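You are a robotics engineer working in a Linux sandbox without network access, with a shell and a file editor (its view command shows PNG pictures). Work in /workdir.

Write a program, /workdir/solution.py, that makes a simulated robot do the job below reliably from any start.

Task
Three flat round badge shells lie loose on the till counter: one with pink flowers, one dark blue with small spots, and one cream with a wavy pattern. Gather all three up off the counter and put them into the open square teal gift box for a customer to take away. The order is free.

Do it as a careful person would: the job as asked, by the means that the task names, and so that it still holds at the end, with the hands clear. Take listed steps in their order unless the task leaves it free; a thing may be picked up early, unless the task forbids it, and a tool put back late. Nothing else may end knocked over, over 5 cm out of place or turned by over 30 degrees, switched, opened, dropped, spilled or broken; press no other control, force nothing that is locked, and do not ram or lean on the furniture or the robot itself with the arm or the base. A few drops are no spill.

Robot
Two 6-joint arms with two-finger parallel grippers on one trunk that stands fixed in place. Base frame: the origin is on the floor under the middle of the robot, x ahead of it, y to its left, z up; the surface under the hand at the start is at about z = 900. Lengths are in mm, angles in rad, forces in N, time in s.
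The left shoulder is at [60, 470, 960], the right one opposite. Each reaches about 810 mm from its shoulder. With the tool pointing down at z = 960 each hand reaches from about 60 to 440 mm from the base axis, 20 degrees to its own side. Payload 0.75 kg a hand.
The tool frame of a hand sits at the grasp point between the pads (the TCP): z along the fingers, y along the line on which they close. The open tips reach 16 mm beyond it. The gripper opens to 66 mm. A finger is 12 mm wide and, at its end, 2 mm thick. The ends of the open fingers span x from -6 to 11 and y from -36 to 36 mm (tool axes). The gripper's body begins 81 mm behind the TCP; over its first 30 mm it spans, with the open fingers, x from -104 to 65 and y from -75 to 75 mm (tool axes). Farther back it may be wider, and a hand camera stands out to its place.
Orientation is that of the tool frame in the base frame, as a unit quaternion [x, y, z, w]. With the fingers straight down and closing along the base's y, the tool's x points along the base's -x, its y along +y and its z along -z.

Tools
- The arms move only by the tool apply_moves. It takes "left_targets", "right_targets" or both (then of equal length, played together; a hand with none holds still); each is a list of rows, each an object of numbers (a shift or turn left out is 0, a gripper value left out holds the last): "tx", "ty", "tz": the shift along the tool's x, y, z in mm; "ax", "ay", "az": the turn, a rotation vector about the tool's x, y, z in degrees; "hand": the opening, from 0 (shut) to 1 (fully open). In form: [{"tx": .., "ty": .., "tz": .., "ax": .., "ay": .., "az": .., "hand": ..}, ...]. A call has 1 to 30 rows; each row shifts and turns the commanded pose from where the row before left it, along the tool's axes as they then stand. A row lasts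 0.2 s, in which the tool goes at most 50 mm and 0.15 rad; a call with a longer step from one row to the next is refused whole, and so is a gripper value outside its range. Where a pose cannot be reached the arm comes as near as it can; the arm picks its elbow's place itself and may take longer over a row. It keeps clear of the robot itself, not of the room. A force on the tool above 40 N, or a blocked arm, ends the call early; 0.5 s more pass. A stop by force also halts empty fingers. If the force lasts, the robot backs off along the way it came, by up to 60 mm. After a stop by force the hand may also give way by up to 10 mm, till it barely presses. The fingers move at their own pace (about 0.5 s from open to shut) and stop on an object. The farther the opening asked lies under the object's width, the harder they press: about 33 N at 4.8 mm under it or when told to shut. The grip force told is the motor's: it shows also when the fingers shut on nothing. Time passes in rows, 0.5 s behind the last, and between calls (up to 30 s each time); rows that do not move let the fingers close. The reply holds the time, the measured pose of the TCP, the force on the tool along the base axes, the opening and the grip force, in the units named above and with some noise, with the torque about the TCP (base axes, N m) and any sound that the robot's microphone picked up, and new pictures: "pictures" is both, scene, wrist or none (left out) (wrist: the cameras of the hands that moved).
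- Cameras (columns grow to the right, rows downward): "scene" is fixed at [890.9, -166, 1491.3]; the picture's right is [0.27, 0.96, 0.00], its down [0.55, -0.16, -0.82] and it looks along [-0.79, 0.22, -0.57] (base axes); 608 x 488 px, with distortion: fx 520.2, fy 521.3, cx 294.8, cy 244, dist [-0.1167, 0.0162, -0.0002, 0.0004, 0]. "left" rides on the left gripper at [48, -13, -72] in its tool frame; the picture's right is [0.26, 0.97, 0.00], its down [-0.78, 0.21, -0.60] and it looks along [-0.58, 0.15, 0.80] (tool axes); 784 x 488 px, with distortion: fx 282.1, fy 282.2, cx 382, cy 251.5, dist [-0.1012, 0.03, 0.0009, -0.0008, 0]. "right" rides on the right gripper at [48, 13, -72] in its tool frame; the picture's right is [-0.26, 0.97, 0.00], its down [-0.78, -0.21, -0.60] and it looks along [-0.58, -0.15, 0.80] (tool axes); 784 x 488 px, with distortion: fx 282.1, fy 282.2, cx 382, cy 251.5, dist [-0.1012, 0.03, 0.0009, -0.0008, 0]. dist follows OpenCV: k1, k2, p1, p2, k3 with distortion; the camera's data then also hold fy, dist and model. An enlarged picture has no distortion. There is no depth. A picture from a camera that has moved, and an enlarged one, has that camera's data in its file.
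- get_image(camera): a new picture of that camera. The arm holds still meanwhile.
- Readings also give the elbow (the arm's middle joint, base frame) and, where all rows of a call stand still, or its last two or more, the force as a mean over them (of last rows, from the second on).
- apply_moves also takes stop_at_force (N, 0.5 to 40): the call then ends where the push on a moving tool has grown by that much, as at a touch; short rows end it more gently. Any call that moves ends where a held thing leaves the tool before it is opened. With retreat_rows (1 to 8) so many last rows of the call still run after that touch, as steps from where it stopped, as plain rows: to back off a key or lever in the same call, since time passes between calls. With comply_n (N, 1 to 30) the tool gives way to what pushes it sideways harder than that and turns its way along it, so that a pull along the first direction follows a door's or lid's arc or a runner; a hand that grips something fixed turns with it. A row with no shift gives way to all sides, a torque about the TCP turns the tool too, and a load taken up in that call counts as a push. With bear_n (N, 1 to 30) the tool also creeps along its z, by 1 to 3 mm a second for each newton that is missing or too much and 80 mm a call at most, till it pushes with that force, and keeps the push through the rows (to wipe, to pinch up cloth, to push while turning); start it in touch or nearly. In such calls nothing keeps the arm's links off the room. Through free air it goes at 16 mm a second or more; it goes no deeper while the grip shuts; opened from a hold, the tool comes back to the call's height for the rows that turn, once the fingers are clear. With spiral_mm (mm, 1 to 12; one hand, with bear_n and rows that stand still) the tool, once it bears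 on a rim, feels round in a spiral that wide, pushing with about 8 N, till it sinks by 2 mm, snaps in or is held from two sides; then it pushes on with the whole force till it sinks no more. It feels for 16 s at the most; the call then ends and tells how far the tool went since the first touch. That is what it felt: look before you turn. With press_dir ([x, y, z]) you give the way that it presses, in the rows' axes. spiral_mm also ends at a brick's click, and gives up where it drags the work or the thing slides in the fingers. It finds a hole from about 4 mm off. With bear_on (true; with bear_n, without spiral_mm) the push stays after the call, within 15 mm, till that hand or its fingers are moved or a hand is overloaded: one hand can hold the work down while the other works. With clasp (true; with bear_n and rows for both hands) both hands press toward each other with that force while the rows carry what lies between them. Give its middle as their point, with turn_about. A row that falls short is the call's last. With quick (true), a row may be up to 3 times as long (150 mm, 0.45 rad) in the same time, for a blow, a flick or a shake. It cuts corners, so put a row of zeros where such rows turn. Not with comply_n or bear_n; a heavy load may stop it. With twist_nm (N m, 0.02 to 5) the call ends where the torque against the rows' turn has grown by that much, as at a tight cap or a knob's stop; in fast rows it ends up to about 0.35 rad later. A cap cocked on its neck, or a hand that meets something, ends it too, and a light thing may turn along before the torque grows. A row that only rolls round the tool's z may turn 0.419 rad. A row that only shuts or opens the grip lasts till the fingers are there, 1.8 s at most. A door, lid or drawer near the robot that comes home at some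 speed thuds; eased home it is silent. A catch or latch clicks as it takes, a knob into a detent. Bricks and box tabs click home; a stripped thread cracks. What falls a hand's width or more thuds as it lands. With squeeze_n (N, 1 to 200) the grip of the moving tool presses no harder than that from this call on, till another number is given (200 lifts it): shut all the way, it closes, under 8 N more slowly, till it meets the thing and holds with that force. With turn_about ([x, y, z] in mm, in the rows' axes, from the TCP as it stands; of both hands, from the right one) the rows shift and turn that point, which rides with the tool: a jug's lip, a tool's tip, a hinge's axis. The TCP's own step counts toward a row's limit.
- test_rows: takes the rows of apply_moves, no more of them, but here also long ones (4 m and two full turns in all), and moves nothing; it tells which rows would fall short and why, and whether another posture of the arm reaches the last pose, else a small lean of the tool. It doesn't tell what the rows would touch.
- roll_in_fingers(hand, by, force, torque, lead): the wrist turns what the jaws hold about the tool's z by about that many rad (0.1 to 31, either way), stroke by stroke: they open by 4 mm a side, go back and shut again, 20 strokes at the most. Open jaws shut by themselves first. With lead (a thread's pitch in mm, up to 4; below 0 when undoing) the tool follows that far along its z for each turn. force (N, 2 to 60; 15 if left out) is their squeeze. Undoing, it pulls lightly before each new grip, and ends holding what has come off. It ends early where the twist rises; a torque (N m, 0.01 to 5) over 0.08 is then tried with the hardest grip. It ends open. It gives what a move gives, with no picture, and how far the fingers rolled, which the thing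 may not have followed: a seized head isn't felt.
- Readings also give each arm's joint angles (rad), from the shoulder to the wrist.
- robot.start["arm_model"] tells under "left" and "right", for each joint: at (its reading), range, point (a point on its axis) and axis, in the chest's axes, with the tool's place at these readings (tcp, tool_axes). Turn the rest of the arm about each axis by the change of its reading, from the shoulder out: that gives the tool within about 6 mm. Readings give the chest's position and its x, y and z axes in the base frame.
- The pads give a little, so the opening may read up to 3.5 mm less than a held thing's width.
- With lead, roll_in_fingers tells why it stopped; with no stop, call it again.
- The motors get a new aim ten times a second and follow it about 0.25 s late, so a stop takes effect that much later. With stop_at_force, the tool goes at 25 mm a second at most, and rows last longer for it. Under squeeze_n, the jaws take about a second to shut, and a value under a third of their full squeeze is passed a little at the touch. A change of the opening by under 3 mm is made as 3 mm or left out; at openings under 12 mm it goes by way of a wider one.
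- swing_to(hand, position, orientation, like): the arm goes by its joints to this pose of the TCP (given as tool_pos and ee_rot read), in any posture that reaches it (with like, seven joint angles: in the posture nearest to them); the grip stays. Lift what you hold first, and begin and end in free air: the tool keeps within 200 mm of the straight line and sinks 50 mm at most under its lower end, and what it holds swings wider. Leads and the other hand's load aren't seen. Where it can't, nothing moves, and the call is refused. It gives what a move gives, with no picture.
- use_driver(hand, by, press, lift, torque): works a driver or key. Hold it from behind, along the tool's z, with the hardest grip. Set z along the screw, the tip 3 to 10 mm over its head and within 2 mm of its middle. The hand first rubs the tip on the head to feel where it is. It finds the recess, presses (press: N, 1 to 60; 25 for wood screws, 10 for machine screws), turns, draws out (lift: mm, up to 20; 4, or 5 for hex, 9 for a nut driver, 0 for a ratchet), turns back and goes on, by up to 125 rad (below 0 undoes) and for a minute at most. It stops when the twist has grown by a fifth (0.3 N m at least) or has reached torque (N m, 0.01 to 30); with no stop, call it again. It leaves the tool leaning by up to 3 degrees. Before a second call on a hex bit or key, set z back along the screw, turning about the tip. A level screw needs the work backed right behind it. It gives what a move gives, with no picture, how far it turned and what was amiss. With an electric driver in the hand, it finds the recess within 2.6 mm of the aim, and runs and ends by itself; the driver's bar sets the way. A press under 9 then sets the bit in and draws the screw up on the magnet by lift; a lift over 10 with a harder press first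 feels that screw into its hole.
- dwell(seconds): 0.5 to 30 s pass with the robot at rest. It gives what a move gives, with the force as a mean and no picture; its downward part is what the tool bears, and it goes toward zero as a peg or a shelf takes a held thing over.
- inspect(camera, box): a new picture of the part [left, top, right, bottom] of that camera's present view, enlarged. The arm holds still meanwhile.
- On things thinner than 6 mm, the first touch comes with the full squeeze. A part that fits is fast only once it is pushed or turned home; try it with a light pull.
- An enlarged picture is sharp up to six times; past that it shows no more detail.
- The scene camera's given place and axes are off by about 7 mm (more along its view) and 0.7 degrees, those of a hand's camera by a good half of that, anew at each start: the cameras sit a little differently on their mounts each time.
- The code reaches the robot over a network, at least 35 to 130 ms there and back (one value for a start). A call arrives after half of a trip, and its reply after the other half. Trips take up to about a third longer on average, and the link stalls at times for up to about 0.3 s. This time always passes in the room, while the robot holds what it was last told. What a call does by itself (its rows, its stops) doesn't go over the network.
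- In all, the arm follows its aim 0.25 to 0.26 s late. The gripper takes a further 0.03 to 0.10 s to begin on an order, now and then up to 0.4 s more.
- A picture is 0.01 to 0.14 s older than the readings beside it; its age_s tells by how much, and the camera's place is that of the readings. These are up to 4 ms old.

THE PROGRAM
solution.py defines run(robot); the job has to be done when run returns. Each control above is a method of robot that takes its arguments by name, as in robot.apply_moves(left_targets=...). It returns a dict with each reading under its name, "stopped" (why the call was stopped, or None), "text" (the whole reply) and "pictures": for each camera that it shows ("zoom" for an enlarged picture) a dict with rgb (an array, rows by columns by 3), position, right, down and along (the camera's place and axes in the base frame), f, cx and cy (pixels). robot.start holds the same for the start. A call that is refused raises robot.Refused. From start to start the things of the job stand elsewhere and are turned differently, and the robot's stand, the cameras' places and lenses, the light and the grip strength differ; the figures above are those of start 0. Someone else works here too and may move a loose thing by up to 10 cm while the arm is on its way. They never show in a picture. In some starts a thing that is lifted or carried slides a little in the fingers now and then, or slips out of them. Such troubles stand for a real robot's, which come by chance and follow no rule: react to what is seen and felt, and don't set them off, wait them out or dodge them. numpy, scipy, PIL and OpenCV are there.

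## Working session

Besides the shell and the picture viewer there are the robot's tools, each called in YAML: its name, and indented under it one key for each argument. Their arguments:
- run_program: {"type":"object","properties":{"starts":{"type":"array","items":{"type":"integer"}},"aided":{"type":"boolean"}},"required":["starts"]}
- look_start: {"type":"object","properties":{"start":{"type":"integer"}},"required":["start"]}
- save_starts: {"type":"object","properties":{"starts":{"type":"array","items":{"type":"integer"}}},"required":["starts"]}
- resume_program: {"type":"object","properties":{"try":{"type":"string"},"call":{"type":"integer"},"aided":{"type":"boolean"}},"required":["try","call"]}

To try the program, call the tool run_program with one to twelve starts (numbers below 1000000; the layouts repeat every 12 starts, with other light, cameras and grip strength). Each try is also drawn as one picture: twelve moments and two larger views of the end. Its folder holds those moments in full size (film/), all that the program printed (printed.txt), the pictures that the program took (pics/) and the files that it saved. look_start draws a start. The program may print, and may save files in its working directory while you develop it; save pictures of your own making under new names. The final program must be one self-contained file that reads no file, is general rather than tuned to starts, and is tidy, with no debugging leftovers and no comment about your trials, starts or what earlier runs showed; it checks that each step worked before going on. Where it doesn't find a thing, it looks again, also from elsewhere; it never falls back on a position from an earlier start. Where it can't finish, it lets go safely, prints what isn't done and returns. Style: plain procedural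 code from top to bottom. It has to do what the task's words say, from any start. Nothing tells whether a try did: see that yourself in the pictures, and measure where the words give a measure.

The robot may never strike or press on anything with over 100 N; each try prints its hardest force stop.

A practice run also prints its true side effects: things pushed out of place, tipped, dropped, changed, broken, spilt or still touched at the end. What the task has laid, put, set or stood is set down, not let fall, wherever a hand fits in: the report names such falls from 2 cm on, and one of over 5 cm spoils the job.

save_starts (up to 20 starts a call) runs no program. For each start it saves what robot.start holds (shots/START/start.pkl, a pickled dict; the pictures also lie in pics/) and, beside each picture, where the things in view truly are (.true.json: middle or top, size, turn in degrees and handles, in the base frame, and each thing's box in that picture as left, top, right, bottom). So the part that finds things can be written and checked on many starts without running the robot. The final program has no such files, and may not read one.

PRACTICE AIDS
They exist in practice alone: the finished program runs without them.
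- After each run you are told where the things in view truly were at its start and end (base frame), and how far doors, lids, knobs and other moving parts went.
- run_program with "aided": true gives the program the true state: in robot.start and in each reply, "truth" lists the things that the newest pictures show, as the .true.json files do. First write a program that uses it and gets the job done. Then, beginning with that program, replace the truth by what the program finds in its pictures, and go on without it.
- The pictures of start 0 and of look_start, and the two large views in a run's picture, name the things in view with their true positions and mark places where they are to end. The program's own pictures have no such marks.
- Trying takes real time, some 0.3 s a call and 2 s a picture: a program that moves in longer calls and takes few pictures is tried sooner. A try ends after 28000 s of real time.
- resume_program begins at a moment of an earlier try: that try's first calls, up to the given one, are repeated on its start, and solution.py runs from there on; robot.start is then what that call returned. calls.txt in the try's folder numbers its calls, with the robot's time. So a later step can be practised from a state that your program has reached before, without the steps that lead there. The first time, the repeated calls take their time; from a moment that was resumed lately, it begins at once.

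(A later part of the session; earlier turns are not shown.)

```bash
cd /workdir && cat src/c_pics.py src/d_find.py
```

```text
# ---------------------------------------------------------------- pictures

def tones(rgb):
    """Brightness, red against green and green against blue, as logarithms."""
    log = np.log(rgb + 25.0)
    return np.stack([log.mean(-1), 1.5 * (log[..., 0] - log[..., 1]),
                     1.5 * (log[..., 1] - log[..., 2])], -1).astype(np.float32)


def make_view(picture):
    axes = np.column_stack([picture["right"], picture["down"], picture["along"]])
    rgb = np.asarray(picture["rgb"], np.float32)
    return dict(rgb=rgb, free=np.ones(rgb.shape[:2], np.float32),
                pos=np.array(picture["position"], float),
                axes=Rotation.from_matrix(axes).as_matrix(),
                focal=np.array([picture["f"], picture.get("fy", picture["f"])]),
                mid=np.array([picture["cx"], picture["cy"]]),
                dist=np.array(picture.get("dist", np.zeros(5)), float))


def project(view, points):
    p = (np.asarray(points, float) - view["pos"]) @ view["axes"]
    depth = np.maximum(p[..., 2], 1e-3)
    x, y = p[..., 0] / depth, p[..., 1] / depth
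    r2 = np.minimum(x * x + y * y, 4.0)
    k1, k2, p1, p2, k3 = view["dist"]
    gain = 1 + r2 * (k1 + r2 * (k2 + r2 * k3))
    uv = np.stack([x * gain + 2 * p1 * x * y + p2 * (r2 + 2 * x * x),
                   y * gain + p1 * (r2 + 2 * y * y) + 2 * p2 * x * y], -1)
    return np.clip(uv * view["focal"] + view["mid"], -5e3, 5e3)


def sample(image, uv):
    """The image's values at these pixels, and zero outside of it."""
    flat = uv.reshape(-1, uv.shape[-2], 2).astype(np.float32)
    return cv2.remap(image, flat, None, cv2.INTER_LINEAR).reshape(uv.shape[:-1] + image.shape[2:])


def cover(view, parts, border):
    """Mark what these convex parts hide, and the picture's own edge, as not free."""
    free = np.zeros_like(view["free"])
    free[2:-2, 2:-2] = view["free"][2:-2, 2:-2]
    for part in parts:
        ahead = part[(part - view["pos"]) @ view["axes"][:, 2] > 12]
        if len(ahead) > 3:
            hull = cv2.convexHull(np.int32(project(view, ahead)))
            cv2.fillConvexPoly(free, hull, 0)
            cv2.polylines(free, [hull], True, 0, 2 * border)
    return dict(view, free=free)


def top_view(view, height, corners, step):
    """The level plane at this height as seen from above: tones, what is free, the points."""
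    x, y = np.meshgrid(np.arange(corners[0][0], corners[1][0], step),
                       np.arange(corners[0][1], corners[1][1], step), indexing="ij")
    points = np.dstack([x, y, np.full(x.shape, height)])
    uv = project(view, points)
    return tones(sample(view["rgb"], uv)), sample(view["free"], uv) > 0.99, points


def edge_field(tone, free):
    """For each pixel, the direction across its edge as a doubled angle; weak edges fade."""
    du, dv = np.gradient(cv2.GaussianBlur(tone, (0, 0), 1.0), axis=(1, 0))
    uu, uv, vv = [(a * b).sum(-1) * free for a, b in ((du, du), (du, dv), (dv, dv))]
    return (np.dstack([uu - vv, 2 * uv]) / (uu + vv + 0.025 ** 2)[..., None]).astype(np.float32)


def line_pieces(a, b, count):
    """Very short pieces (pairs of points) spread along the line from a to b."""
    shares = ((np.arange(count) + 0.5) / count)[:, None, None] + [[-0.002], [0.002]]
    return np.asarray(a, float) + shares * (np.asarray(b, float) - a)


def ring_pieces(centre, slope=(0.0, 0.0), count=90):
    """Pieces round the edge of a badge's face."""
    normal = unit(np.array([slope[0], slope[1], 1.0]))
    first = unit(np.cross(normal, [0, 1, 0]))
    angles = (np.arange(count) * 2 * np.pi / count)[:, None, None] + [[-0.003], [0.003]]
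    return centre + FACE_RADIUS * (np.cos(angles) * first + np.sin(angles) * np.cross(normal, first))


def block_pieces(blocks, spacing):
    """Pieces along all the edges of these blocks."""
    pieces = []
    for block, axis, i, j in itertools.product(np.array(blocks, float), range(3), (0, 1), (0, 1)):
        ends = block.copy()
        ends[:, axis - 1], ends[:, axis - 2] = block[i, axis - 1], block[j, axis - 2]
        pieces.append(line_pieces(*ends, max(1, round(np.ptp(ends[:, axis]) / spacing))))
    return np.vstack(pieces)


def piece_pixels(view, pieces):
    """Where the pieces show in the picture, and the direction across each."""
    uv = project(view, pieces)
    along = unit(uv[..., 1, :] - uv[..., 0, :])
    return uv.mean(-2), np.stack([along[..., 1], -along[..., 0]], -1)


def find_edges(view, uv, across, width):
    """The clearest edge within this many pixels across each piece, and whether there is one."""
    steps = np.arange(-width - 1.5, width + 1.6, 0.5)
    line = uv[:, None] + steps[:, None] * across[:, None]
    along = (across[:, ::-1] * [-1, 1])[:, None]
    profile = tones(np.mean([sample(view["rgb"], line + k * along) for k in (-1, 0, 1)], 0))
    slope = 2 * np.linalg.norm(
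        ndimage.gaussian_filter1d(profile, 1.6, axis=1, order=1, mode="nearest"), axis=2)
    slope *= sample(view["free"], line) > 0.99
    before, here, after = slope[:, :-2], slope[:, 1:-1], slope[:, 2:]
    peak = (here >= before) & (here >= after) & (before > 0) & (after > 0) & (here > 0.02)
    best = np.argmax(peak * np.sqrt(here) * (1 - 0.5 * (steps[1:-1] / (width + 1.5)) ** 2), axis=1)
    row = np.arange(len(uv))
    a, b, c = before[row, best], here[row, best], after[row, best]
    offset = steps[best + 1] + 0.25 * (a - c) / np.minimum(a - 2 * b + c, -1e-9) * peak[row, best]
    return uv + offset[:, None] * across, peak[row, best]


def fit_outline(views, outline, spread, widths, shown=True):
    """Fit an outline to the edges in these views, searching narrower in each round.

    outline(x) gives the pieces, for all views alike or for each; x is expected within spread
    of zero. Gives x and, by view and piece, which lie on an edge and which are in sight.
    """
    spread = np.asarray(spread, float)
    x = np.zeros(len(spread))

    def pieces(x):
        each = outline(x)
        return zip(views, np.broadcast_to(each, (len(views),) + each.shape[-3:]))

    for width in widths:
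        uv, across = map(np.array, zip(*[piece_pixels(*pair) for pair in pieces(x)]))
        hits, found = map(np.array, zip(*map(find_edges, views, uv, across, [width] * len(views))))
        found &= shown

        def gaps(x):
            now = np.array([project(view, each.mean(-2)) for view, each in pieces(x)])
            return ((now - hits) * across).sum(-1)

        def costs(x):
            misses = gaps(x)[found] / max(0.5, width / 6)
            return np.r_[np.sign(misses) * np.sqrt(np.log1p(misses ** 2)), x / spread]

        x = least_squares(costs, x, x_scale=spread, max_nfev=12).x
    in_sight = np.array([sample(view["free"], each) > 0.99 for view, each in zip(views, uv)]) & shown
    return x, found & in_sight & (abs(gaps(x)) < 1.5), in_sight


def share(part, whole):
    return part.sum() / max(whole.sum(), 1)


# ---------------------------------------------------------------- finding things

def counter_tone(view):
    """The tones of the bare wood, which is the commonest warm colour on the counter."""
    tone, free, _ = top_view(view, COUNTER, [[250, -250], [600, 300]], 5.0)
    warm = tone[free & (tone[..., 1] > -0.1) & (tone[..., 2] > 0.17)]
    return np.median(warm, axis=0) if len(warm) > 50 else np.array([5.3, 0.24, 0.35])


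def paint_map(view, paint):
    """How well each pixel fits a colour, from 0 to 1."""
    tone = tones(cv2.GaussianBlur(view["rgb"], (0, 0), 1.0))
    red, yellow, wood = tone[..., 1], tone[..., 2], counter_tone(view)
    fit = {"teal": np.minimum(-0.3 - red, 0.2 - abs(yellow)),
           "kraft": np.minimum(red, yellow - wood[2] - 0.1),
           "grey": np.minimum(red + 0.25, wood[2] - 0.12 - yellow)}[paint]
    return np.clip(0.5 + 6 * fit, 0, 1).astype(np.float32)


def match_shape(view, name, places, paint, edges):
    """How well the thing's colour and edges fit the picture at each of these places."""
    blocks = SHAPES[name]["blocks"]
    pieces = block_pieces(blocks, 55)
    inner = np.vstack([0.9 * block_pieces([block], 80)[:, 0] + 0.1 * np.mean(block, axis=0)
                       for block in blocks])
    scores = np.zeros(len(places))
    for angle in np.unique(places[:, 2]):
        these = places[:, 2] == angle
        shifts = (places[these] * [1, 1, 0])[:, None]
        uv, across = piece_pixels(view, to_world([0, 0, angle], pieces) + shifts[:, None])
        field = sample(edges, uv)
        agree = (field[..., 0] * (across[..., 0] ** 2 - across[..., 1] ** 2)
                 + field[..., 1] * 2 * across[..., 0] * across[..., 1])
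        colour = sample(paint, project(view, to_world([0, 0, angle], inner) + shifts))
        scores[these] = colour.mean(1) + 1.5 * agree.mean(1)
    return scores


def outline_of(name, place):
    if name in KINDS:
        return ring_pieces(place)
    return to_world(place, SHAPE_PIECES[name])


SHAPE_PIECES = {name: block_pieces(shape["blocks"], 8 if name == "box" else 16)
                for name, shape in SHAPES.items()}


def refit_thing(views, name, known):
    """A tall thing's place made exact, or None if its outline isn't where it is believed to be."""
    points = outline_of(name, known[name])[:, 0]
    shown = np.array([~hidden(known, view["pos"], points) for view in views])
    x, on_edge, in_sight = fit_outline(views, lambda x: outline_of(name, known[name] + x),
                                       [4, 4, 0.03], (6, 4, 3), shown)
    note("refit", name, x, share(on_edge, in_sight), in_sight.mean(1))
    return known[name] + x if share(on_edge, in_sight) > 0.38 else None


def find_thing(views, name, known, corners=AREA):
    """The place (x, y, turn) of the box, bag or printer, or None if it doesn't show clearly."""
    maps = []
    for view in views:
        paint = paint_map(view, SHAPES[name]["paint"])
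        maps.append((view, (paint - 0.5 * ndimage.uniform_filter(paint, 201) - 0.1) * view["free"],
                     edge_field(tones(view["rgb"]), view["free"])))
    places = np.array(list(itertools.product(
        np.arange(*corners[:, 0], 24.0), np.arange(*corners[:, 1], 24.0),
        np.arange(0, SHAPES[name]["symmetry"] - 0.01, np.pi / 12))))
    around = np.array(list(itertools.product((-1, 0, 1), repeat=3))) * [1, 1, 1 / 96]
    for step in (12, 6, 3, 3, 1.5):
        scores = sum(match_shape(view, name, places, paint,
                                 cv2.GaussianBlur(edges, (0, 0), step / 2) * (1 + step / 3) ** 0.5)
                     for view, paint, edges in maps)
        best = places[np.argsort(-scores)[:100]]
        places = np.unique((best[:, None] + step * around).reshape(-1, 3).round(4), axis=0)
    note("thing", name, best[0], scores.max())
    return refit_thing(views, name, {**known, name: best[0]}) if scores.max() > 0.6 else None


def ring_score(edges, radius):
    """How much of a circle of this many pixels runs round each pixel."""
    size = int(radius + 5)
    v, u = np.mgrid[-size:size + 1, -size:size + 1]
    ring = np.exp(-0.5 * ((np.hypot(u, v) - radius) / 0.8) ** 2)
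    angle = 2 * np.arctan2(v, u)
    return sum(cv2.filter2D(edges[..., k], -1, ring * wave(angle) / ring.sum(),
                            borderType=cv2.BORDER_CONSTANT) for k, wave in enumerate((np.cos, np.sin)))


def find_discs(view, known, height, corners):
    """The middles of the level, badge-sized circles at about this height, the clearest first."""
    step = 1.5
    tone, free, points = top_view(view, height, corners, step)
    edges = edge_field(tone, free & ~hidden(known, view["pos"], points))
    score = np.max([ring_score(edges, k * FACE_RADIUS / step) for k in (0.94, 1.0, 1.06, 1.12)], 0)
    peaks = (score == ndimage.maximum_filter(score, 21)) & (score > 0.33)
    discs = []
    for middle in points[peaks][np.argsort(-score[peaks])][:10]:
        moves = np.array([[1, 0, 0], [0, 1, 0], middle - view["pos"]])
        pixels_per_mm = view["focal"][0] / np.linalg.norm(moves[2])
        x, on_edge, in_sight = fit_outline(
            [view], lambda x: ring_pieces(middle + x[:3] @ moves, x[3:]),
            [3, 3, 0.06, 0.06, 0.06], (3 + 2 * pixels_per_mm, 3, 2),
            ~hidden(known, view["pos"], ring_pieces(middle)[:, 0]))
        if share(on_edge, in_sight) > 0.7 and in_sight.mean() > 0.4:
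            discs.append(middle + [x[0], x[1], 0])
    return discs


def badge_kind(view, known, middle, wood):
    """Which badge this disc is by its print, or None."""
    tone, free, points = top_view(view, middle[2], middle[:2] + np.array([[-30], [30]]), 1.0)
    radius = np.linalg.norm(points - middle, axis=-1)
    face = free & (radius < 0.85 * FACE_RADIUS) & ~hidden(known, view["pos"], points)
    if face.sum() < 900:
        return None
    ground = np.median(tone[face], axis=0)
    marks = tone[face] - ground
    bright, red, yellow = ground - wood
    light, dark = np.mean(marks[:, 0] > 0.25), np.mean(marks[:, 0] < -0.45)
    pink = np.mean(marks[:, 1] - 0.5 * marks[:, 2] > 0.22)
    fine = cv2.GaussianBlur(tone, (0, 0), 1) - cv2.GaussianBlur(tone, (0, 0), 4.5)
    printed = np.median(np.linalg.norm(fine[face], axis=1)) > 0.025
    core = np.mean(abs(tone[face & (radius < 9)][:, 0] - ground[0]) > 0.3) if face[30, 30] else 0
    note("disc", view["name"], middle, bright, red, yellow, light, dark, pink, printed, core)
    if not printed or core > 0.6:
        return None
    if bright > -0.15 and red < -0.03 and light < 0.05 and dark < 0.16:
        return "flowered" if pink > 0.06 else "cream"
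    if bright < 0 and yellow < -0.45 and red > -0.7 and 0.04 < light < 0.2 and dark < 0.05:
        return "dark blue"
    return None


def find_badges(view, known):
    """The middle of each badge's face that shows in this view, by kind."""
    wood, found = counter_tone(view), {}
    for middle in find_discs(view, known, COUNTER + FACE_HEIGHT, BADGE_AREA):
        found.setdefault(badge_kind(view, known, middle, wood), middle)
    found.pop(None, None)
    return found


def finger_pieces(opening):
    """Pieces along the outline of the two fingertips as their camera sees it, in tool axes."""
    corners = np.array([[11.45, 12.3, -9], [6.45, 1.55, 16], [6.45, 0, 16], [-3.5, 0, 16],
                        [-11.85, 2.2, -9]]) + [0, opening / 2, 0]
    one = np.vstack([line_pieces(corners[0], corners[1], 20),
                     line_pieces(corners[2], corners[3], 12)[2:-2],
                     line_pieces(corners[3], corners[4], 20)])
    return np.vstack([one, one * [1, -1, 1]])


def measure_mount(view, pos, rot, opening):
    """How far a hand's camera sits from its given place (tool axes), and how sure that is."""
    view = dict(view, pos=(view["pos"] - pos) @ rot, axes=rot.T @ view["axes"])
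    pieces = finger_pieces(opening)
    shifts = np.mgrid[-14:15, -12:13, -14:15:2].reshape(3, -1).T
    uv, across = piece_pixels(view, pieces - shifts[:, None, None])
    light = tones(cv2.GaussianBlur(view["rgb"], (0, 0), 1.5))[..., 0]
    steps = abs(sample(light, uv + 2.5 * across) - sample(light, uv - 2.5 * across))
    shift = shifts[np.argmax(np.minimum(steps, 0.4).mean(1))]
    x, on_edge, _ = fit_outline([view], lambda x: pieces - shift - x, [2, 2, 2], (4, 2, 2))
    return shift + x, on_edge.mean()
```

```bash
cd /workdir && cat src/e_look.py src/f_plan.py
```

```text
# ---------------------------------------------------------------- lining up the cameras

def read_pose(cell, hand):
    reply = cell["reply"]
    return (np.array(reply[hand + "_tool_pos"], float),
            Rotation.from_quat(reply[hand + "_ee_rot"]).as_matrix())


def true_pose(cell, hand):
    """The tool's pose as read, with the error that its camera has shown."""
    pos, rot = read_pose(cell, hand)
    return pos + cell["errors"][hand][:3], spin(cell["errors"][hand][3:]) @ rot


def opening_of(cell, hand):
    return cell["reply"][hand + "_opening"]


def moved_view(view, error):
    """The view shifted by error[:3] and turned about its pivot by error[3:]."""
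    twist, pivot = spin(error[3:]), view["pivot"] + error[:3]
    return dict(view, pivot=pivot, pos=pivot + twist @ (view["pos"] - view["pivot"]),
                axes=twist @ view["axes"])


def correct(cell, view, error):
    """Take over a newly found error of this view's camera, for the view and from now on."""
    old = cell["errors"][view["name"]]
    cell["errors"][view["name"]] = np.r_[
        old[:3] + error[:3], spin_between(np.eye(3), spin(error[3:]) @ spin(old[3:]))]
    view.update(moved_view(view, error))


def camera_view(cell, camera):
    """The camera's picture in the last reply, placed as well as is known, the robot masked."""
    view = make_view(cell["reply"]["pictures"][camera])
    view.update(name=camera, pivot=view["pos"])
    if camera in HANDS:
        arm, (pos, rot) = cell[camera], read_pose(cell, camera)
        if arm["mount_fit"] < 0.93 and opening_of(cell, camera) > FULL_OPENING - 1:
            mount, fit = measure_mount(view, pos, rot, opening_of(cell, camera))
            if fit > arm["mount_fit"]:
                arm.update(mount=mount, mount_fit=fit)
        view.update(pos=view["pos"] + rot @ arm["mount"], pivot=pos)
    parts = [part for hand in HANDS
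             for part in arm_parts(hand, *true_pose(cell, hand), opening_of(cell, hand))]
    return cover(moved_view(view, cell["errors"][camera]), parts, 3)


def on_level(view, uv, height):
    """The points at this height that show at these pixels."""
    lens = np.array([[view["focal"][0], 0, view["mid"][0]],
                     [0, view["focal"][1], view["mid"][1]], [0, 0, 1]])
    flat = cv2.undistortPoints(np.reshape(uv, (-1, 1, 2)), lens, view["dist"])[:, 0]
    rays = np.column_stack([flat, np.ones(len(flat))]) @ view["axes"].T
    return view["pos"] + rays * ((height - view["pos"][2]) / rays[:, 2:])


def merge_badges(cell, views, known):
    """The badges in all these views, each view being brought onto those before it."""
    badges = {}
    for view in views:
        found = find_badges(view, known)
        pixels = {kind: project(view, middle) for kind, middle in found.items()}
        shared = [kind for kind in found
                  if kind in badges and np.linalg.norm(found[kind] - badges[kind]) < 80]
        if shared:
            def costs(error):
                misses = [project(moved_view(view, error), badges[k]) - pixels[k] for k in shared]
                return np.r_[np.ravel(misses) / 1.5, error / FAR_OFF]
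            correct(cell, view, least_squares(costs, np.zeros(6), x_scale=FAR_OFF).x)
        for kind, uv in pixels.items():
            badges.setdefault(kind, on_level(view, uv, COUNTER + FACE_HEIGHT)[0])
    return badges


def align(cell, views, camera_slack, slack, widths):
    """Move the views and the things in slack until their outlines lie on the pictures' edges.

    Gives for each thing the share of its visible outline that does, and the share in sight.
    """
    places = cell["places"]
    names = [name for name in slack if name in places]
    outlines = [outline_of(name, places[name]) for name in names]
    owners = np.repeat(names, [len(pieces) for pieces in outlines])
    shown = np.array([~hidden(places, view["pos"], np.vstack(outlines)[:, 0]) for view in views])

    def split(x):
        return x[:6 * len(views)].reshape(-1, 6), x[6 * len(views):].reshape(-1, 3)

    def outline(x):
        errors, moves = split(x)
        pieces = np.vstack([outline_of(name, places[name] + move) for name, move in zip(names, moves)])
        return np.array([(pieces - view["pivot"] - error[:3]) @ spin(error[3:]) + view["pivot"]
                         for view, error in zip(views, errors)])

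    spread = np.concatenate([camera_slack] * len(views) + [slack[name] for name in names])
    x, on_edge, in_sight = fit_outline(views, outline, spread, widths, shown)
    errors, moves = split(x)
    for view, error in zip(views, errors):
        correct(cell, view, error)
    for name, move in zip(names, moves):
        places[name] = places[name] + move
    note("align", [v["name"] for v in views], (errors * [1, 1, 1, 57.3, 57.3, 57.3]).round(1).tolist())
    return {name: (share(on_edge[:, owners == name], in_sight[:, owners == name]),
                   in_sight[:, owners == name].mean()) for name in names}


def update_thing(cell, views, name):
    """Check a tall thing's place, and look for it anew where that fails."""
    places = cell["places"]
    place = refit_thing(views, name, places) if name in places else None
    if place is None:
        places.pop(name, None)
        place = find_thing(views, name, places)
    if place is not None:
        places[name] = place


def update_places(cell, views):
    """Find the badges and the tall things in the views of all three cameras."""
    places = cell["places"]
    for kind in KINDS:
        places.pop(kind, None)
    places.update(merge_badges(cell, views, places))
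    update_thing(cell, views, "box")
    update_thing(cell, views, "printer")
    if "box" not in places:
        return
    slack = {"box": [5, 5, 0.03], "printer": [5, 5, 0.03]}
    slack.update({kind: [5, 5, 5 if in_box(places, places[kind]) else 0.3]
                  for kind in KINDS if kind in places})
    align(cell, views, FAR_OFF / 3, slack, (6, 4, 2))

    # The pictures only tie the cameras to each other; the arms tie them to the base frame.
    drift = np.mean([cell["errors"][hand][:2] for hand in HANDS], axis=0)
    for view in views:
        correct(cell, view, np.r_[-drift, 0, 0, 0, 0])
    for place in places.values():
        place[:2] -= drift
    update_thing(cell, views, "bag")


# ---------------------------------------------------------------- planning

def span_of(hand, aim):
    return np.linalg.norm(wrist_reach(hand, *tool_pose(aim)))


def can_reach(hand, aim):
    if span_of(hand, aim) > LONGEST_SPAN:
        return False
    joints = solve_joints(hand, *tool_pose(aim))
    return 0.3 < joints[4] < PITCH_LIMIT and abs(joints[5]) < ROLL_LIMIT and abs(joints[3]) < 1.2


def raised(hand, aim, distance):
    """The aim drawn back along the fingers, and toward the shoulder as far as the reach asks."""
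    aim = backed(aim, distance)
    inward = -unit(wrist_reach(hand, *tool_pose(aim)) * [1, 1, 0])
    while span_of(hand, aim) > LONGEST_SPAN - 2:
        aim[:3] += 3 * inward
    return aim


def line(start, end, size=22.0):
    """Aims in even steps from behind the start up to the end."""
    count = int(max(np.linalg.norm(end[:3] - start[:3]) / size,
                    np.linalg.norm(end[3:] - start[3:]) / size * 200)) + 1
    return list(np.linspace(start, end, count + 1)[1:])


def room_at(places, hand, aim, load=None):
    """How near the arm, with what it holds (points in tool axes), comes to the tall things."""
    pos, rot = tool_pose(aim)
    parts = arm_parts(hand, pos, rot) + ([] if load is None else [load @ rot.T + pos])
    return distances(places, np.vstack(parts)).min()


def low_aim(point, heading, lean):
    """The aim at which the fingertips just touch the surface at this point."""
    return np.array([point[0], point[1], point[2] + 5 * abs(np.sin(lean)), heading, lean])


def posture_cost(hand, aim):
    """What a posture costs before any obstacle is looked at."""
    if not can_reach(hand, aim):
        return np.inf
    joints = solve_joints(hand, *tool_pose(aim))
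    span = max(span_of(hand, aim), span_of(hand, backed(aim, HOVER)) - 10)
    return 12 * abs(aim[4]) + 1.5 * abs(joints[5]) + max(0, span - EASY_SPAN) / 3


def room_cost(places, hand, aim, kind, load):
    """What it costs to come down on this aim near the tall things and the other badges."""
    hover = raised(hand, aim, HOVER)
    if not can_reach(hand, hover):
        return np.inf
    room = np.inf
    for step in [aim, backed(aim, 25), backed(aim, 50), backed(aim, 75), hover]:
        room = min(room, room_at(places, hand, step, load))
        if room < 1.5:
            return np.inf
    pos, rot = tool_pose(aim)
    tips = np.array([[x, y, TIP[2]] for x in (-4, 7) for y in (-36, 36)]) @ rot.T + pos
    gap = min([np.linalg.norm(tips[:, :2] - places[other][:2], axis=1).min() - SHELL_RADIUS
               for other in KINDS if other != kind and other in places], default=np.inf)
    return max(0, 18 - room) ** 2 / 10 + np.clip(10 - gap, 0, 16) ** 2 / 5


def cheapest(places, hand, choices, kind, load=None):
    """The cheapest of these (cost, aim) pairs, with posture and room counted in."""
    choices = [(cost + posture_cost(hand, aim), aim) for cost, aim in choices]
    best = (np.inf, None)
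    for cost, aim in sorted(choices, key=lambda choice: choice[0]):
        if cost >= best[0]:
            break
        cost += room_cost(places, hand, aim, kind, load)
        if cost < best[0]:
            best = (cost, aim)
    return best


def outward(hand, point):
    return np.arctan2(point[1] - SHOULDERS[hand][1], point[0] - SHOULDERS[hand][0])


def plan_grip(places, hand, kind, point, failed=()):
    """The best way to take a badge at this point; ways that have failed cost more."""
    choices = []
    for swing, lean in itertools.product(np.radians(np.arange(-165, 166, 7.5)),
                                         np.radians(np.arange(-10, 31, 5))):
        aim = low_aim([point[0], point[1], COUNTER], outward(hand, point) + swing, lean)
        tried = sum(np.linalg.norm(old[:2] - aim[:2]) < 12 and abs(old[3] - aim[3]) < 0.3
                    for old in failed)
        choices.append((8 * tried, aim))
    return cheapest(places, hand, choices, kind)


def level_load(lean):
    """The rim of a badge that was gripped at this lean, in tool axes."""
    return (ring_pieces(3.5 * UP, count=24)[:, 0] * [0.9, 0.9, 1]) @ tool_pose(
        np.array([0, 0, 0, 0, lean]))[1] + TIP


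def plan_box_spot(places, hand, kind, grip_lean, load):
    """The best way to lay a held badge on the box's floor, beside those that lie there."""
    others = [places[other] for other in KINDS if other != kind and other in places]
    choices = []
    for quarter, ahead, aside in itertools.product(range(4), (-42, -21, 0, 21, 42), (-10, 0, 10)):
        side = places["box"] + [0, 0, quarter * np.pi / 2]
        point = to_world(side, [ahead, aside, BOX_FLOOR])
        heading = outward(hand, point) + (side[2] - outward(hand, point) + np.pi) % (2 * np.pi) - np.pi
        crowding = sum(np.clip(70 - np.linalg.norm(point[:2] - other[:2]), 0, 24) ** 2 / 20
                       for other in others)
        for lean in np.radians(np.arange(-5, 26, 5)):
            tipping = 60 * (lean - grip_lean) ** 2
            choices.append((crowding + tipping + (42 - abs(ahead)) / 3, low_aim(point, heading, lean)))
    return cheapest(places, hand, choices, kind, load)


def bare_spots(views, places):
    """Points where the views show nothing but wood round a badge's room."""
    votes = 0
    for view in views:
        tone, free, points = top_view(view, COUNTER, BADGE_AREA, 3.0)
        off = abs(cv2.GaussianBlur(tone, (0, 0), 0.7) - counter_tone(view))
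        wood = (off[..., 0] < 0.4) & (off[..., 1] < 0.17) & (off[..., 2] < 0.2)
        votes = votes + (free & ~hidden(places, view["pos"], points)) * np.where(wood, 1, -1)
    clear = 3.0 * ndimage.distance_transform_edt(votes > 0) > 45
    return points[::7, ::7][clear[::7, ::7]]


def plan_handover(places, spots, hand, kind, grip_lean, load):
    """The best way to lay a held badge on the counter where the other hand can take it."""
    other = HANDS[1 - HANDS.index(hand)]
    far = np.maximum(*[np.linalg.norm(spots[:, :2] - SHOULDERS[each][:2], axis=1) for each in HANDS])
    cramped = np.maximum(0, 90 - distances(places, spots + 40 * UP))
    best = (np.inf, None)
    for point in spots[np.argsort(far + cramped)][:6]:
        choices = [(60 * (lean - grip_lean) ** 2, low_aim(point, outward(hand, point) + swing, lean))
                   for swing in np.radians(np.arange(-90, 91, 15))
                   for lean in np.radians(np.arange(0, 26, 5))]
        cost, aim = cheapest(places, hand, choices, kind, load)
        if cost < best[0]:
            cost += plan_grip(places, other, kind, point)[0]
        if cost < best[0]:
            best = (cost, aim)
    return best


def choose_job(cell, kinds):
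    """The easiest next job as (kind, hand, grip, to_box), or None if no badge can be gripped."""
    places, best = cell["places"], (np.inf, None)
    for kind, hand in itertools.product(kinds, HANDS):
        cost, grip = plan_grip(places, hand, kind, places[kind], cell[hand]["failed"])
        note("grip", kind, hand, cost, grip is not None and grip * [1, 1, 1, 57.3, 57.3])
        if cost >= best[0]:
            continue
        load = level_load(grip[4])
        direct = plan_box_spot(places, hand, kind, grip[4], load)[0]
        note("   box", direct)
        if cost + direct < best[0]:
            best = (cost + direct, (kind, hand, grip, True))
        if hand == min(HANDS, key=lambda each: np.linalg.norm(places["box"][:2] - SHOULDERS[each][:2])):
            continue
        if cost + 25 < best[0]:
            handover = 25 + plan_handover(places, cell["spots"], hand, kind, grip[4], load)[0]
            note("   handover", handover)
            if cost + handover < best[0]:
                best = (cost + handover, (kind, hand, grip, False))
    return best[1]


def plan_route(places, hand, start, end, load):
    """The lowest way from one aim to another that keeps well clear of the tall things."""
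    ends = min(room_at(places, hand, aim, load) for aim in (start, end))
    routes = [[]] + [[raised(hand, aim, max(0, height - aim[2])) for aim in (start, end)]
                     for height in (1030, 1070, 1110, 1160)] + [[LOOKOUTS[0][hand]]]
    best = (-np.inf, None)
    for corners in routes:
        corners = [start] + corners + [end]
        route = [aim for a, b in zip(corners, corners[1:]) for aim in line(a, b)]
        room = min(room_at(places, hand, aim, load) - 50 * (not can_reach(hand, aim)) for aim in route)
        if room >= min(30, ends - 1):
            return route
        if room > best[0]:
            best = (room, route)
    note("tight route", best[0], ends)
    return best[1]
```

```bash
cd /workdir && cat exp006.py; cat t18.py; cat dev.py
```

```text
import sys,pickle; sys.path.insert(0,'/workdir')
from sol import *
LAG=np.array([[-0.004,0.003,-0.008,-0.006,-0.008,-0.006],[0.006,0.040,0.025,0.006,0.012,0.008]])
def read_pose(cell,hand):
    r=cell['reply']; return np.array(r[hand+'_tool_pos'],float),Rotation.from_quat(r[hand+'_ee_rot']).as_matrix()
def tcp_pose(aim):
    rot=tool_axes(aim[3],aim[4]); return aim[:3]-rot@TIP,rot
def steps(a,b,size=22):
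    n=int(max(np.linalg.norm(b[:3]-a[:3])/size,np.linalg.norm(b[3:]-a[3:])/0.11))+1
    return list(np.linspace(a,b,n+1)[1:])
def rows_between(a,b):
    shift,vec=b[0]-a[0],a[1].T@spin_between(a[1],b[1])
    n=int(max(np.linalg.norm(shift)/40,np.linalg.norm(vec)/0.14))+1
    return [dict(zip(('tx','ty','tz','ax','ay','az'),np.r_[shift@a[1]@spin(vec*k/n)/n,np.degrees(vec)/n].tolist())) for k in range(n)]
def follow(cell,hand,aims,still=1):
    arm=cell[hand]; joints=solve_joints(hand,*read_pose(cell,hand)); rows=[]
    for aim in aims:
        goal=solve_joints(hand,*tcp_pose(aim)); change=goal-joints
        back=change<0; go=(back==arm['back'])|(abs(change)>0.002)
        arm['back']=np.where(go,back,arm['back']); joints=np.where(go,goal,joints)
        sent=joints-np.where(arm['back'],arm['lag'][1],arm['lag'][0])
        pose=link_frames(hand,sent)[2]; rows+=rows_between(arm['command'],pose); arm['command']=pose
    rows+=[{}]*still
    for k in range(0,len(rows),30): cell['reply']=cell['robot'].apply_moves(**{hand+'_targets':rows[k:k+30]})
    got=solve_joints(hand,*read_pose(cell,hand)); arm['lag'][arm['back']*1,range(6)]=got-sent; arm['aim']=aims[-1]
    p,R=read_pose(cell,hand); P,Q=tcp_pose(aims[-1])
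    print(hand,np.round(aims[-1][:3]),'err',np.round(p-P,1),np.degrees(spin_between(Q,R)).round(1),'dq',np.round((got-goal)*1e3),'lag',np.round((got-sent)*1e3),arm['back']*1,cell['reply']['stopped'])
def go(cell,hand,aim,**k): follow(cell,hand,steps(cell[hand]['aim'],np.array(aim,float)),**k)
def run(robot):
    cell=dict(robot=robot,reply=robot.start); log=[]; r=np.radians
    for hand,s in zip(HANDS,(1,-1)):
        aim=np.array([150,s*320,1190,-s*r(50),0]); pose=tcp_pose(aim); now=read_pose(cell,hand)
        mid=(np.array([150,now[0][1],1206.]),now[1]) if abs(now[0][1])<0 else now
        rows=[]; prev=now
        for k in range(1,13):
            nxt=(now[0]+(pose[0]-now[0])*k/12,spin(spin_between(now[1],pose[1])*k/12)@now[1]); rows+=rows_between(prev,nxt); prev=nxt
        robot.apply_moves(**{hand+'_targets':rows})
        cell['reply']=robot.swing_to(hand=hand,position=pose[0].tolist(),orientation=Rotation.from_matrix(pose[1]).as_quat().tolist())
        cell[hand]=dict(aim=aim,command=pose,lag=LAG.copy(),back=np.zeros(6,bool))
    for L,R in(([270,140,1185,r(-15),r(16)],[250,-110,1185,r(15),r(16)]),):
        go(cell,'left',L); go(cell,'right',R)
        a=cell['reply']
        cell['reply']=robot.apply_moves(left_targets=[{}],right_targets=[{}],pictures='both'); log.append(cell['reply'])
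        print('creep',[np.round(np.subtract(a[h+'_tool_pos'],cell['reply'][h+'_tool_pos']),1) for h in HANDS])
    pickle.dump(log,open('log.pkl','wb'))
    go(cell,'left',[150,320,1190,r(-50),0])
    for z in(1100,1040,1025,1015): go(cell,'right',[380,50,z,r(55),r(22)])
    for d in([2,0,0],[0,2,0],[0,0,2],[0,0,0],[-3,-3,-3]): go(cell,'right',[380+d[0],50+d[1],1015+d[2],r(55),r(22)])
    go(cell,'right',[330,-130,1050,r(30),r(5)]); go(cell,'right',[330,-130,1010,r(30),r(5)]); go(cell,'right',[330,-130,1010,r(30),r(5)])
from dev import *
import sol
from sol import *
import time,sys
D=pickle.load(open('v/aligned.pkl','rb'))
for i,views,T in D:
    if sys.argv[1:] and str(i) not in sys.argv[1:]: continue
    sol.note=lambda *a:0
    T=dict(T); cell=dict(places=T,spots=bare_spots(views,T),left=dict(failed=[]),right=dict(failed=[])); print('start',i,len(cell['spots'])); t=time.time()
    for n in range(7):
        todo=[k for k in KINDS if not in_box(T,T[k])]
        if not todo: break
        job=choose_job(cell,todo)
        if job is None: print('   NONE',todo); break
        k,h,g,box=job; load=level_load(g[4]); c=plan_grip(T,h,k,T[k])[0]
        c2,aim=plan_box_spot(T,h,k,g[4],load) if box else plan_handover(T,cell['spots'],h,k,g[4],load)
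        rm=lambda a,l=None:min(room_at(T,h,backed(a,d),l) for d in(0,25,50,75))
        sol.note=lambda *a:print('      ',*a)
        r=[plan_route(T,h,a,b,l) for a,b,l in((LOOKOUTS[0][h],raised(h,g,HOVER),None),(raised(h,g,HOVER),raised(h,aim,HOVER),load),(raised(h,aim,HOVER),LOOKOUTS[0][h],None))]
        sol.note=lambda *a:0
        print('   %-9s %-5s'%(k,h),(g*[1,1,1,57.3,57.3]).round()[[0,1,3,4]],'c %.0f room %.0f span %.0f ->'%(c,rm(g),span_of(h,g)),'box' if box else 'relay',(aim*[1,1,1,57.3,57.3]).round()[[0,1,3,4]],'c %.0f room %.0f'%(c2,rm(aim,load)),'top %.0f'%max(a[2] for a in r[1]))
        T[k]=np.r_[aim[:2],905]
    print('   %.1f s'%(time.time()-t))
import numpy as np, pickle, json, cv2
from PIL import Image
np.set_printoptions(precision=2,suppress=True,linewidth=200)
def start(i): return pickle.load(open(f'/workdir/shots/{i}/start.pkl','rb'))
def truth(i):
    T={}
    for c in ('scene','left','right'):
        for t in json.load(open(f'/workdir/shots/{i}/pics/000_{c}.true.json'))['things']:
            T[(t['name'],tuple(t['centre']))]=t
    return list(T.values())
def named(T,n): return [t for t in T if t['name']==n]
def sheet(ims,cols,name='t'):
    h=max(i.shape[0] for i in ims); w=max(i.shape[1] for i in ims)
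    rows=-(-len(ims)//cols); out=np.zeros((rows*h,cols*w,3),np.uint8)
    for k,i in enumerate(ims):
        if i.ndim==2: i=np.dstack([i]*3)
        out[k//cols*h:k//cols*h+i.shape[0],k%cols*w:k%cols*w+i.shape[1]]=np.clip(i,0,255)
    Image.fromarray(out).save(f'/workdir/v/{name}.png')
from scipy.optimize import least_squares
from scipy.spatial.transform import Rotation as Rot
from lib import proj
def moved(p,x):
    R=Rot.from_rotvec(x[3:6]).as_matrix(); q=dict(p)
    q['position']=p['position']+x[:3]
    for k in('right','down','along'): q[k]=R@p[k]
    return q
def corners(t):
    s=np.array(t['size'])/2; c=np.array([[a,b,d] for a in(-1,1) for b in(-1,1) for d in(-1,1)])*s
    P=Rot.from_euler('z',t['yaw'],degrees=True).apply(c)+t['centre']
    P[:,2]=np.where(c[:,2]<0,*t['foot_top_z']); return P
def bbox(p,P):
    uv=proj(p,P); return np.r_[uv.min(0),uv.max(0)]
def badges(i):
    for j in range(i%12,40,12):
        B=named(json.load(open(f'/workdir/shots/{j}/pics/000_scene.true.json'))['things'],'badge blank')
        if len(B)==3: return np.array([t['centre'] for t in B])
def true_scene(i):
    a=np.linspace(0,6.283,100)
    p=start(i)['pictures']['scene']; T=json.load(open(f'/workdir/shots/{i}/pics/000_scene.true.json'))['things']
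    U=[t for t in T if t['name'] in('open gift box','order card')]; B=named(T,'badge blank')
    circ=lambda c:np.c_[33*np.cos(a)+c[0],33*np.sin(a)+c[1],0*a+905.5]
    def f(x):
        q=moved(p,x); o=np.array([.5,-.5,.5,-.5])*0
        return np.concatenate([bbox(q,corners(t))-t['box'] for t in U]+[bbox(q,circ(t['centre']))-t['box'] for t in B]+[x[:3]/15,x[3:6]/.02])
    return moved(p,least_squares(f,np.zeros(6),x_scale=[1,1,1,.001,.001,.001]).x)
def wire(im,uvf,lo,hi,col,k=1):
    c=np.array([[a,b,d] for a in(lo[0],hi[0]) for b in(lo[1],hi[1]) for d in(lo[2],hi[2])],float); uv=(uvf(c)+.5)*k-.5
    for i in range(8):
        for j in(1,2,4):
            if not i&j: cv2.line(im,tuple(np.int32(uv[i]*16)),tuple(np.int32(uv[i|j]*16)),col,1,cv2.LINE_AA,4)
```

```bash
cd /workdir; ls runs; cat t15.py t16.py
```

```text
003_start0
004_start2
004_start4
004_start5
005_start2
005_start4
005_start5
006_start14
006_start18
007_start0
007_start1
007_start15
007_start16
007_start22
007_start35
007_start5
007_start7
007_start8
007_start9
from dev import *
import sol
from sol import *
import glob,sys,time
SH={3:(50,-50),10:(50,50),11:(0,-50)}
R=[(int(f.split('start')[1].split('/')[0]),pickle.load(open(f,'rb'))[0]) for f in sorted(glob.glob('runs/00[67]_*/log.pkl'))]
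if sys.argv[1:]: R=[r for r in R if str(r[0]) in sys.argv[1:]]
else: sol.note=lambda *a:(a[0]=='thing' and print('     ',a[1],np.round(a[3:5],2),a[5]))
ims=[]
for i,r in R:
    cell=dict(reply=r,places={},errors={c:np.zeros(6) for c in('scene',)+HANDS},**{h:dict(mount=np.zeros(3),mount_fit=0) for h in HANDS})
    t=time.time(); views=[camera_view(cell,c) for c in('scene',)+HANDS]; update_places(cell,views); P=cell['places']
    b=named(truth(i),'open gift box')[0]; sh=np.array(SH.get(i%12,(0,0)))
    T=dict(box=np.r_[b['centre'][:2],np.radians(b['yaw'])],bag=np.r_[sh+[380,-320],0],printer=np.r_[sh+[550,170],0]); out=''
    for k,c in zip(KINDS,badges(i)): out+=' | '+(' %4.1f %4.1f'%tuple(P[k][:2]-c[:2]) if k in P else 'none')
    for n in T:
        if n not in P: out+=' | none'; continue
        d=P[n]-T[n]; sy=SHAPES[n]['symmetry']; d[2]=np.degrees((d[2]+sy/2)%sy-sy/2); out+=' | %s %4.1f %4.1f %4.1f'%(n[:3],*d)
    print('%2d'%i,out,'%.1fs'%(time.time()-t),*[(cell['errors'][h]*[1,1,1,57,57,57]).round(1) for h in HANDS])
    for v in views:
        im=np.uint8(v['rgb']*(.6+.4*v['free'][...,None])).copy()
        for n in P:
            p=outline_of(n,P[n])[:,0]
            for u in project(v,p[~hidden(P,v['pos'],p)]): cv2.circle(im,np.int32(u*16),12,(255,0,255),-1,cv2.LINE_AA,4)
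        ims.append(im)
sheet([i[:,:784] for i in ims[:6]],3)
from dev import *
import sol
from sol import *
import glob
sol.note=lambda *a:0
SH={3:(50,-50),10:(50,50),11:(0,-50)}
R=[(int(f.split('start')[1].split('/')[0]),pickle.load(open(f,'rb'))[0]) for f in sorted(glob.glob('runs/00[67]_*/log.pkl'))]
D=[]
for i,r in R:
    cell=dict(reply=r,places={},errors={c:np.zeros(6) for c in('scene',)+HANDS},**{h:dict(mount=np.zeros(3),mount_fit=0) for h in HANDS})
    views=[camera_view(cell,c) for c in('scene',)+HANDS]; update_places(cell,views); P=cell['places']
    b=named(truth(i),'open gift box')[0]; sh=np.array(SH.get(i%12,(0,0)))
    T=dict(box=np.r_[b['centre'][:2],np.radians(b['yaw'])],bag=np.r_[sh+[380,-320],0],printer=np.r_[sh+[550,170],0])
    for k,c in zip(KINDS,badges(i)): T[k]=np.r_[c[:2],905]
    d=np.mean([P[k][:2]-T[k][:2] for k in KINDS],0)
    for v in views: correct(cell,v,np.r_[-d,0,0,0,0])
    cell['places']=T
    q=align(cell,views,FAR_OFF/2,{n:[.3,.3,.003 if n=='box' else .3] for n in KINDS+('box',)},(8,5,3,2))
    print(i,*[(cell['errors'][h]*[1,1,1,57,57,57]).round(1) for h in cell['errors']],np.round([v[0] for v in q.values()],2))
    D.append((i,views,T))
pickle.dump(D,open('v/aligned.pkl','wb'))
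```

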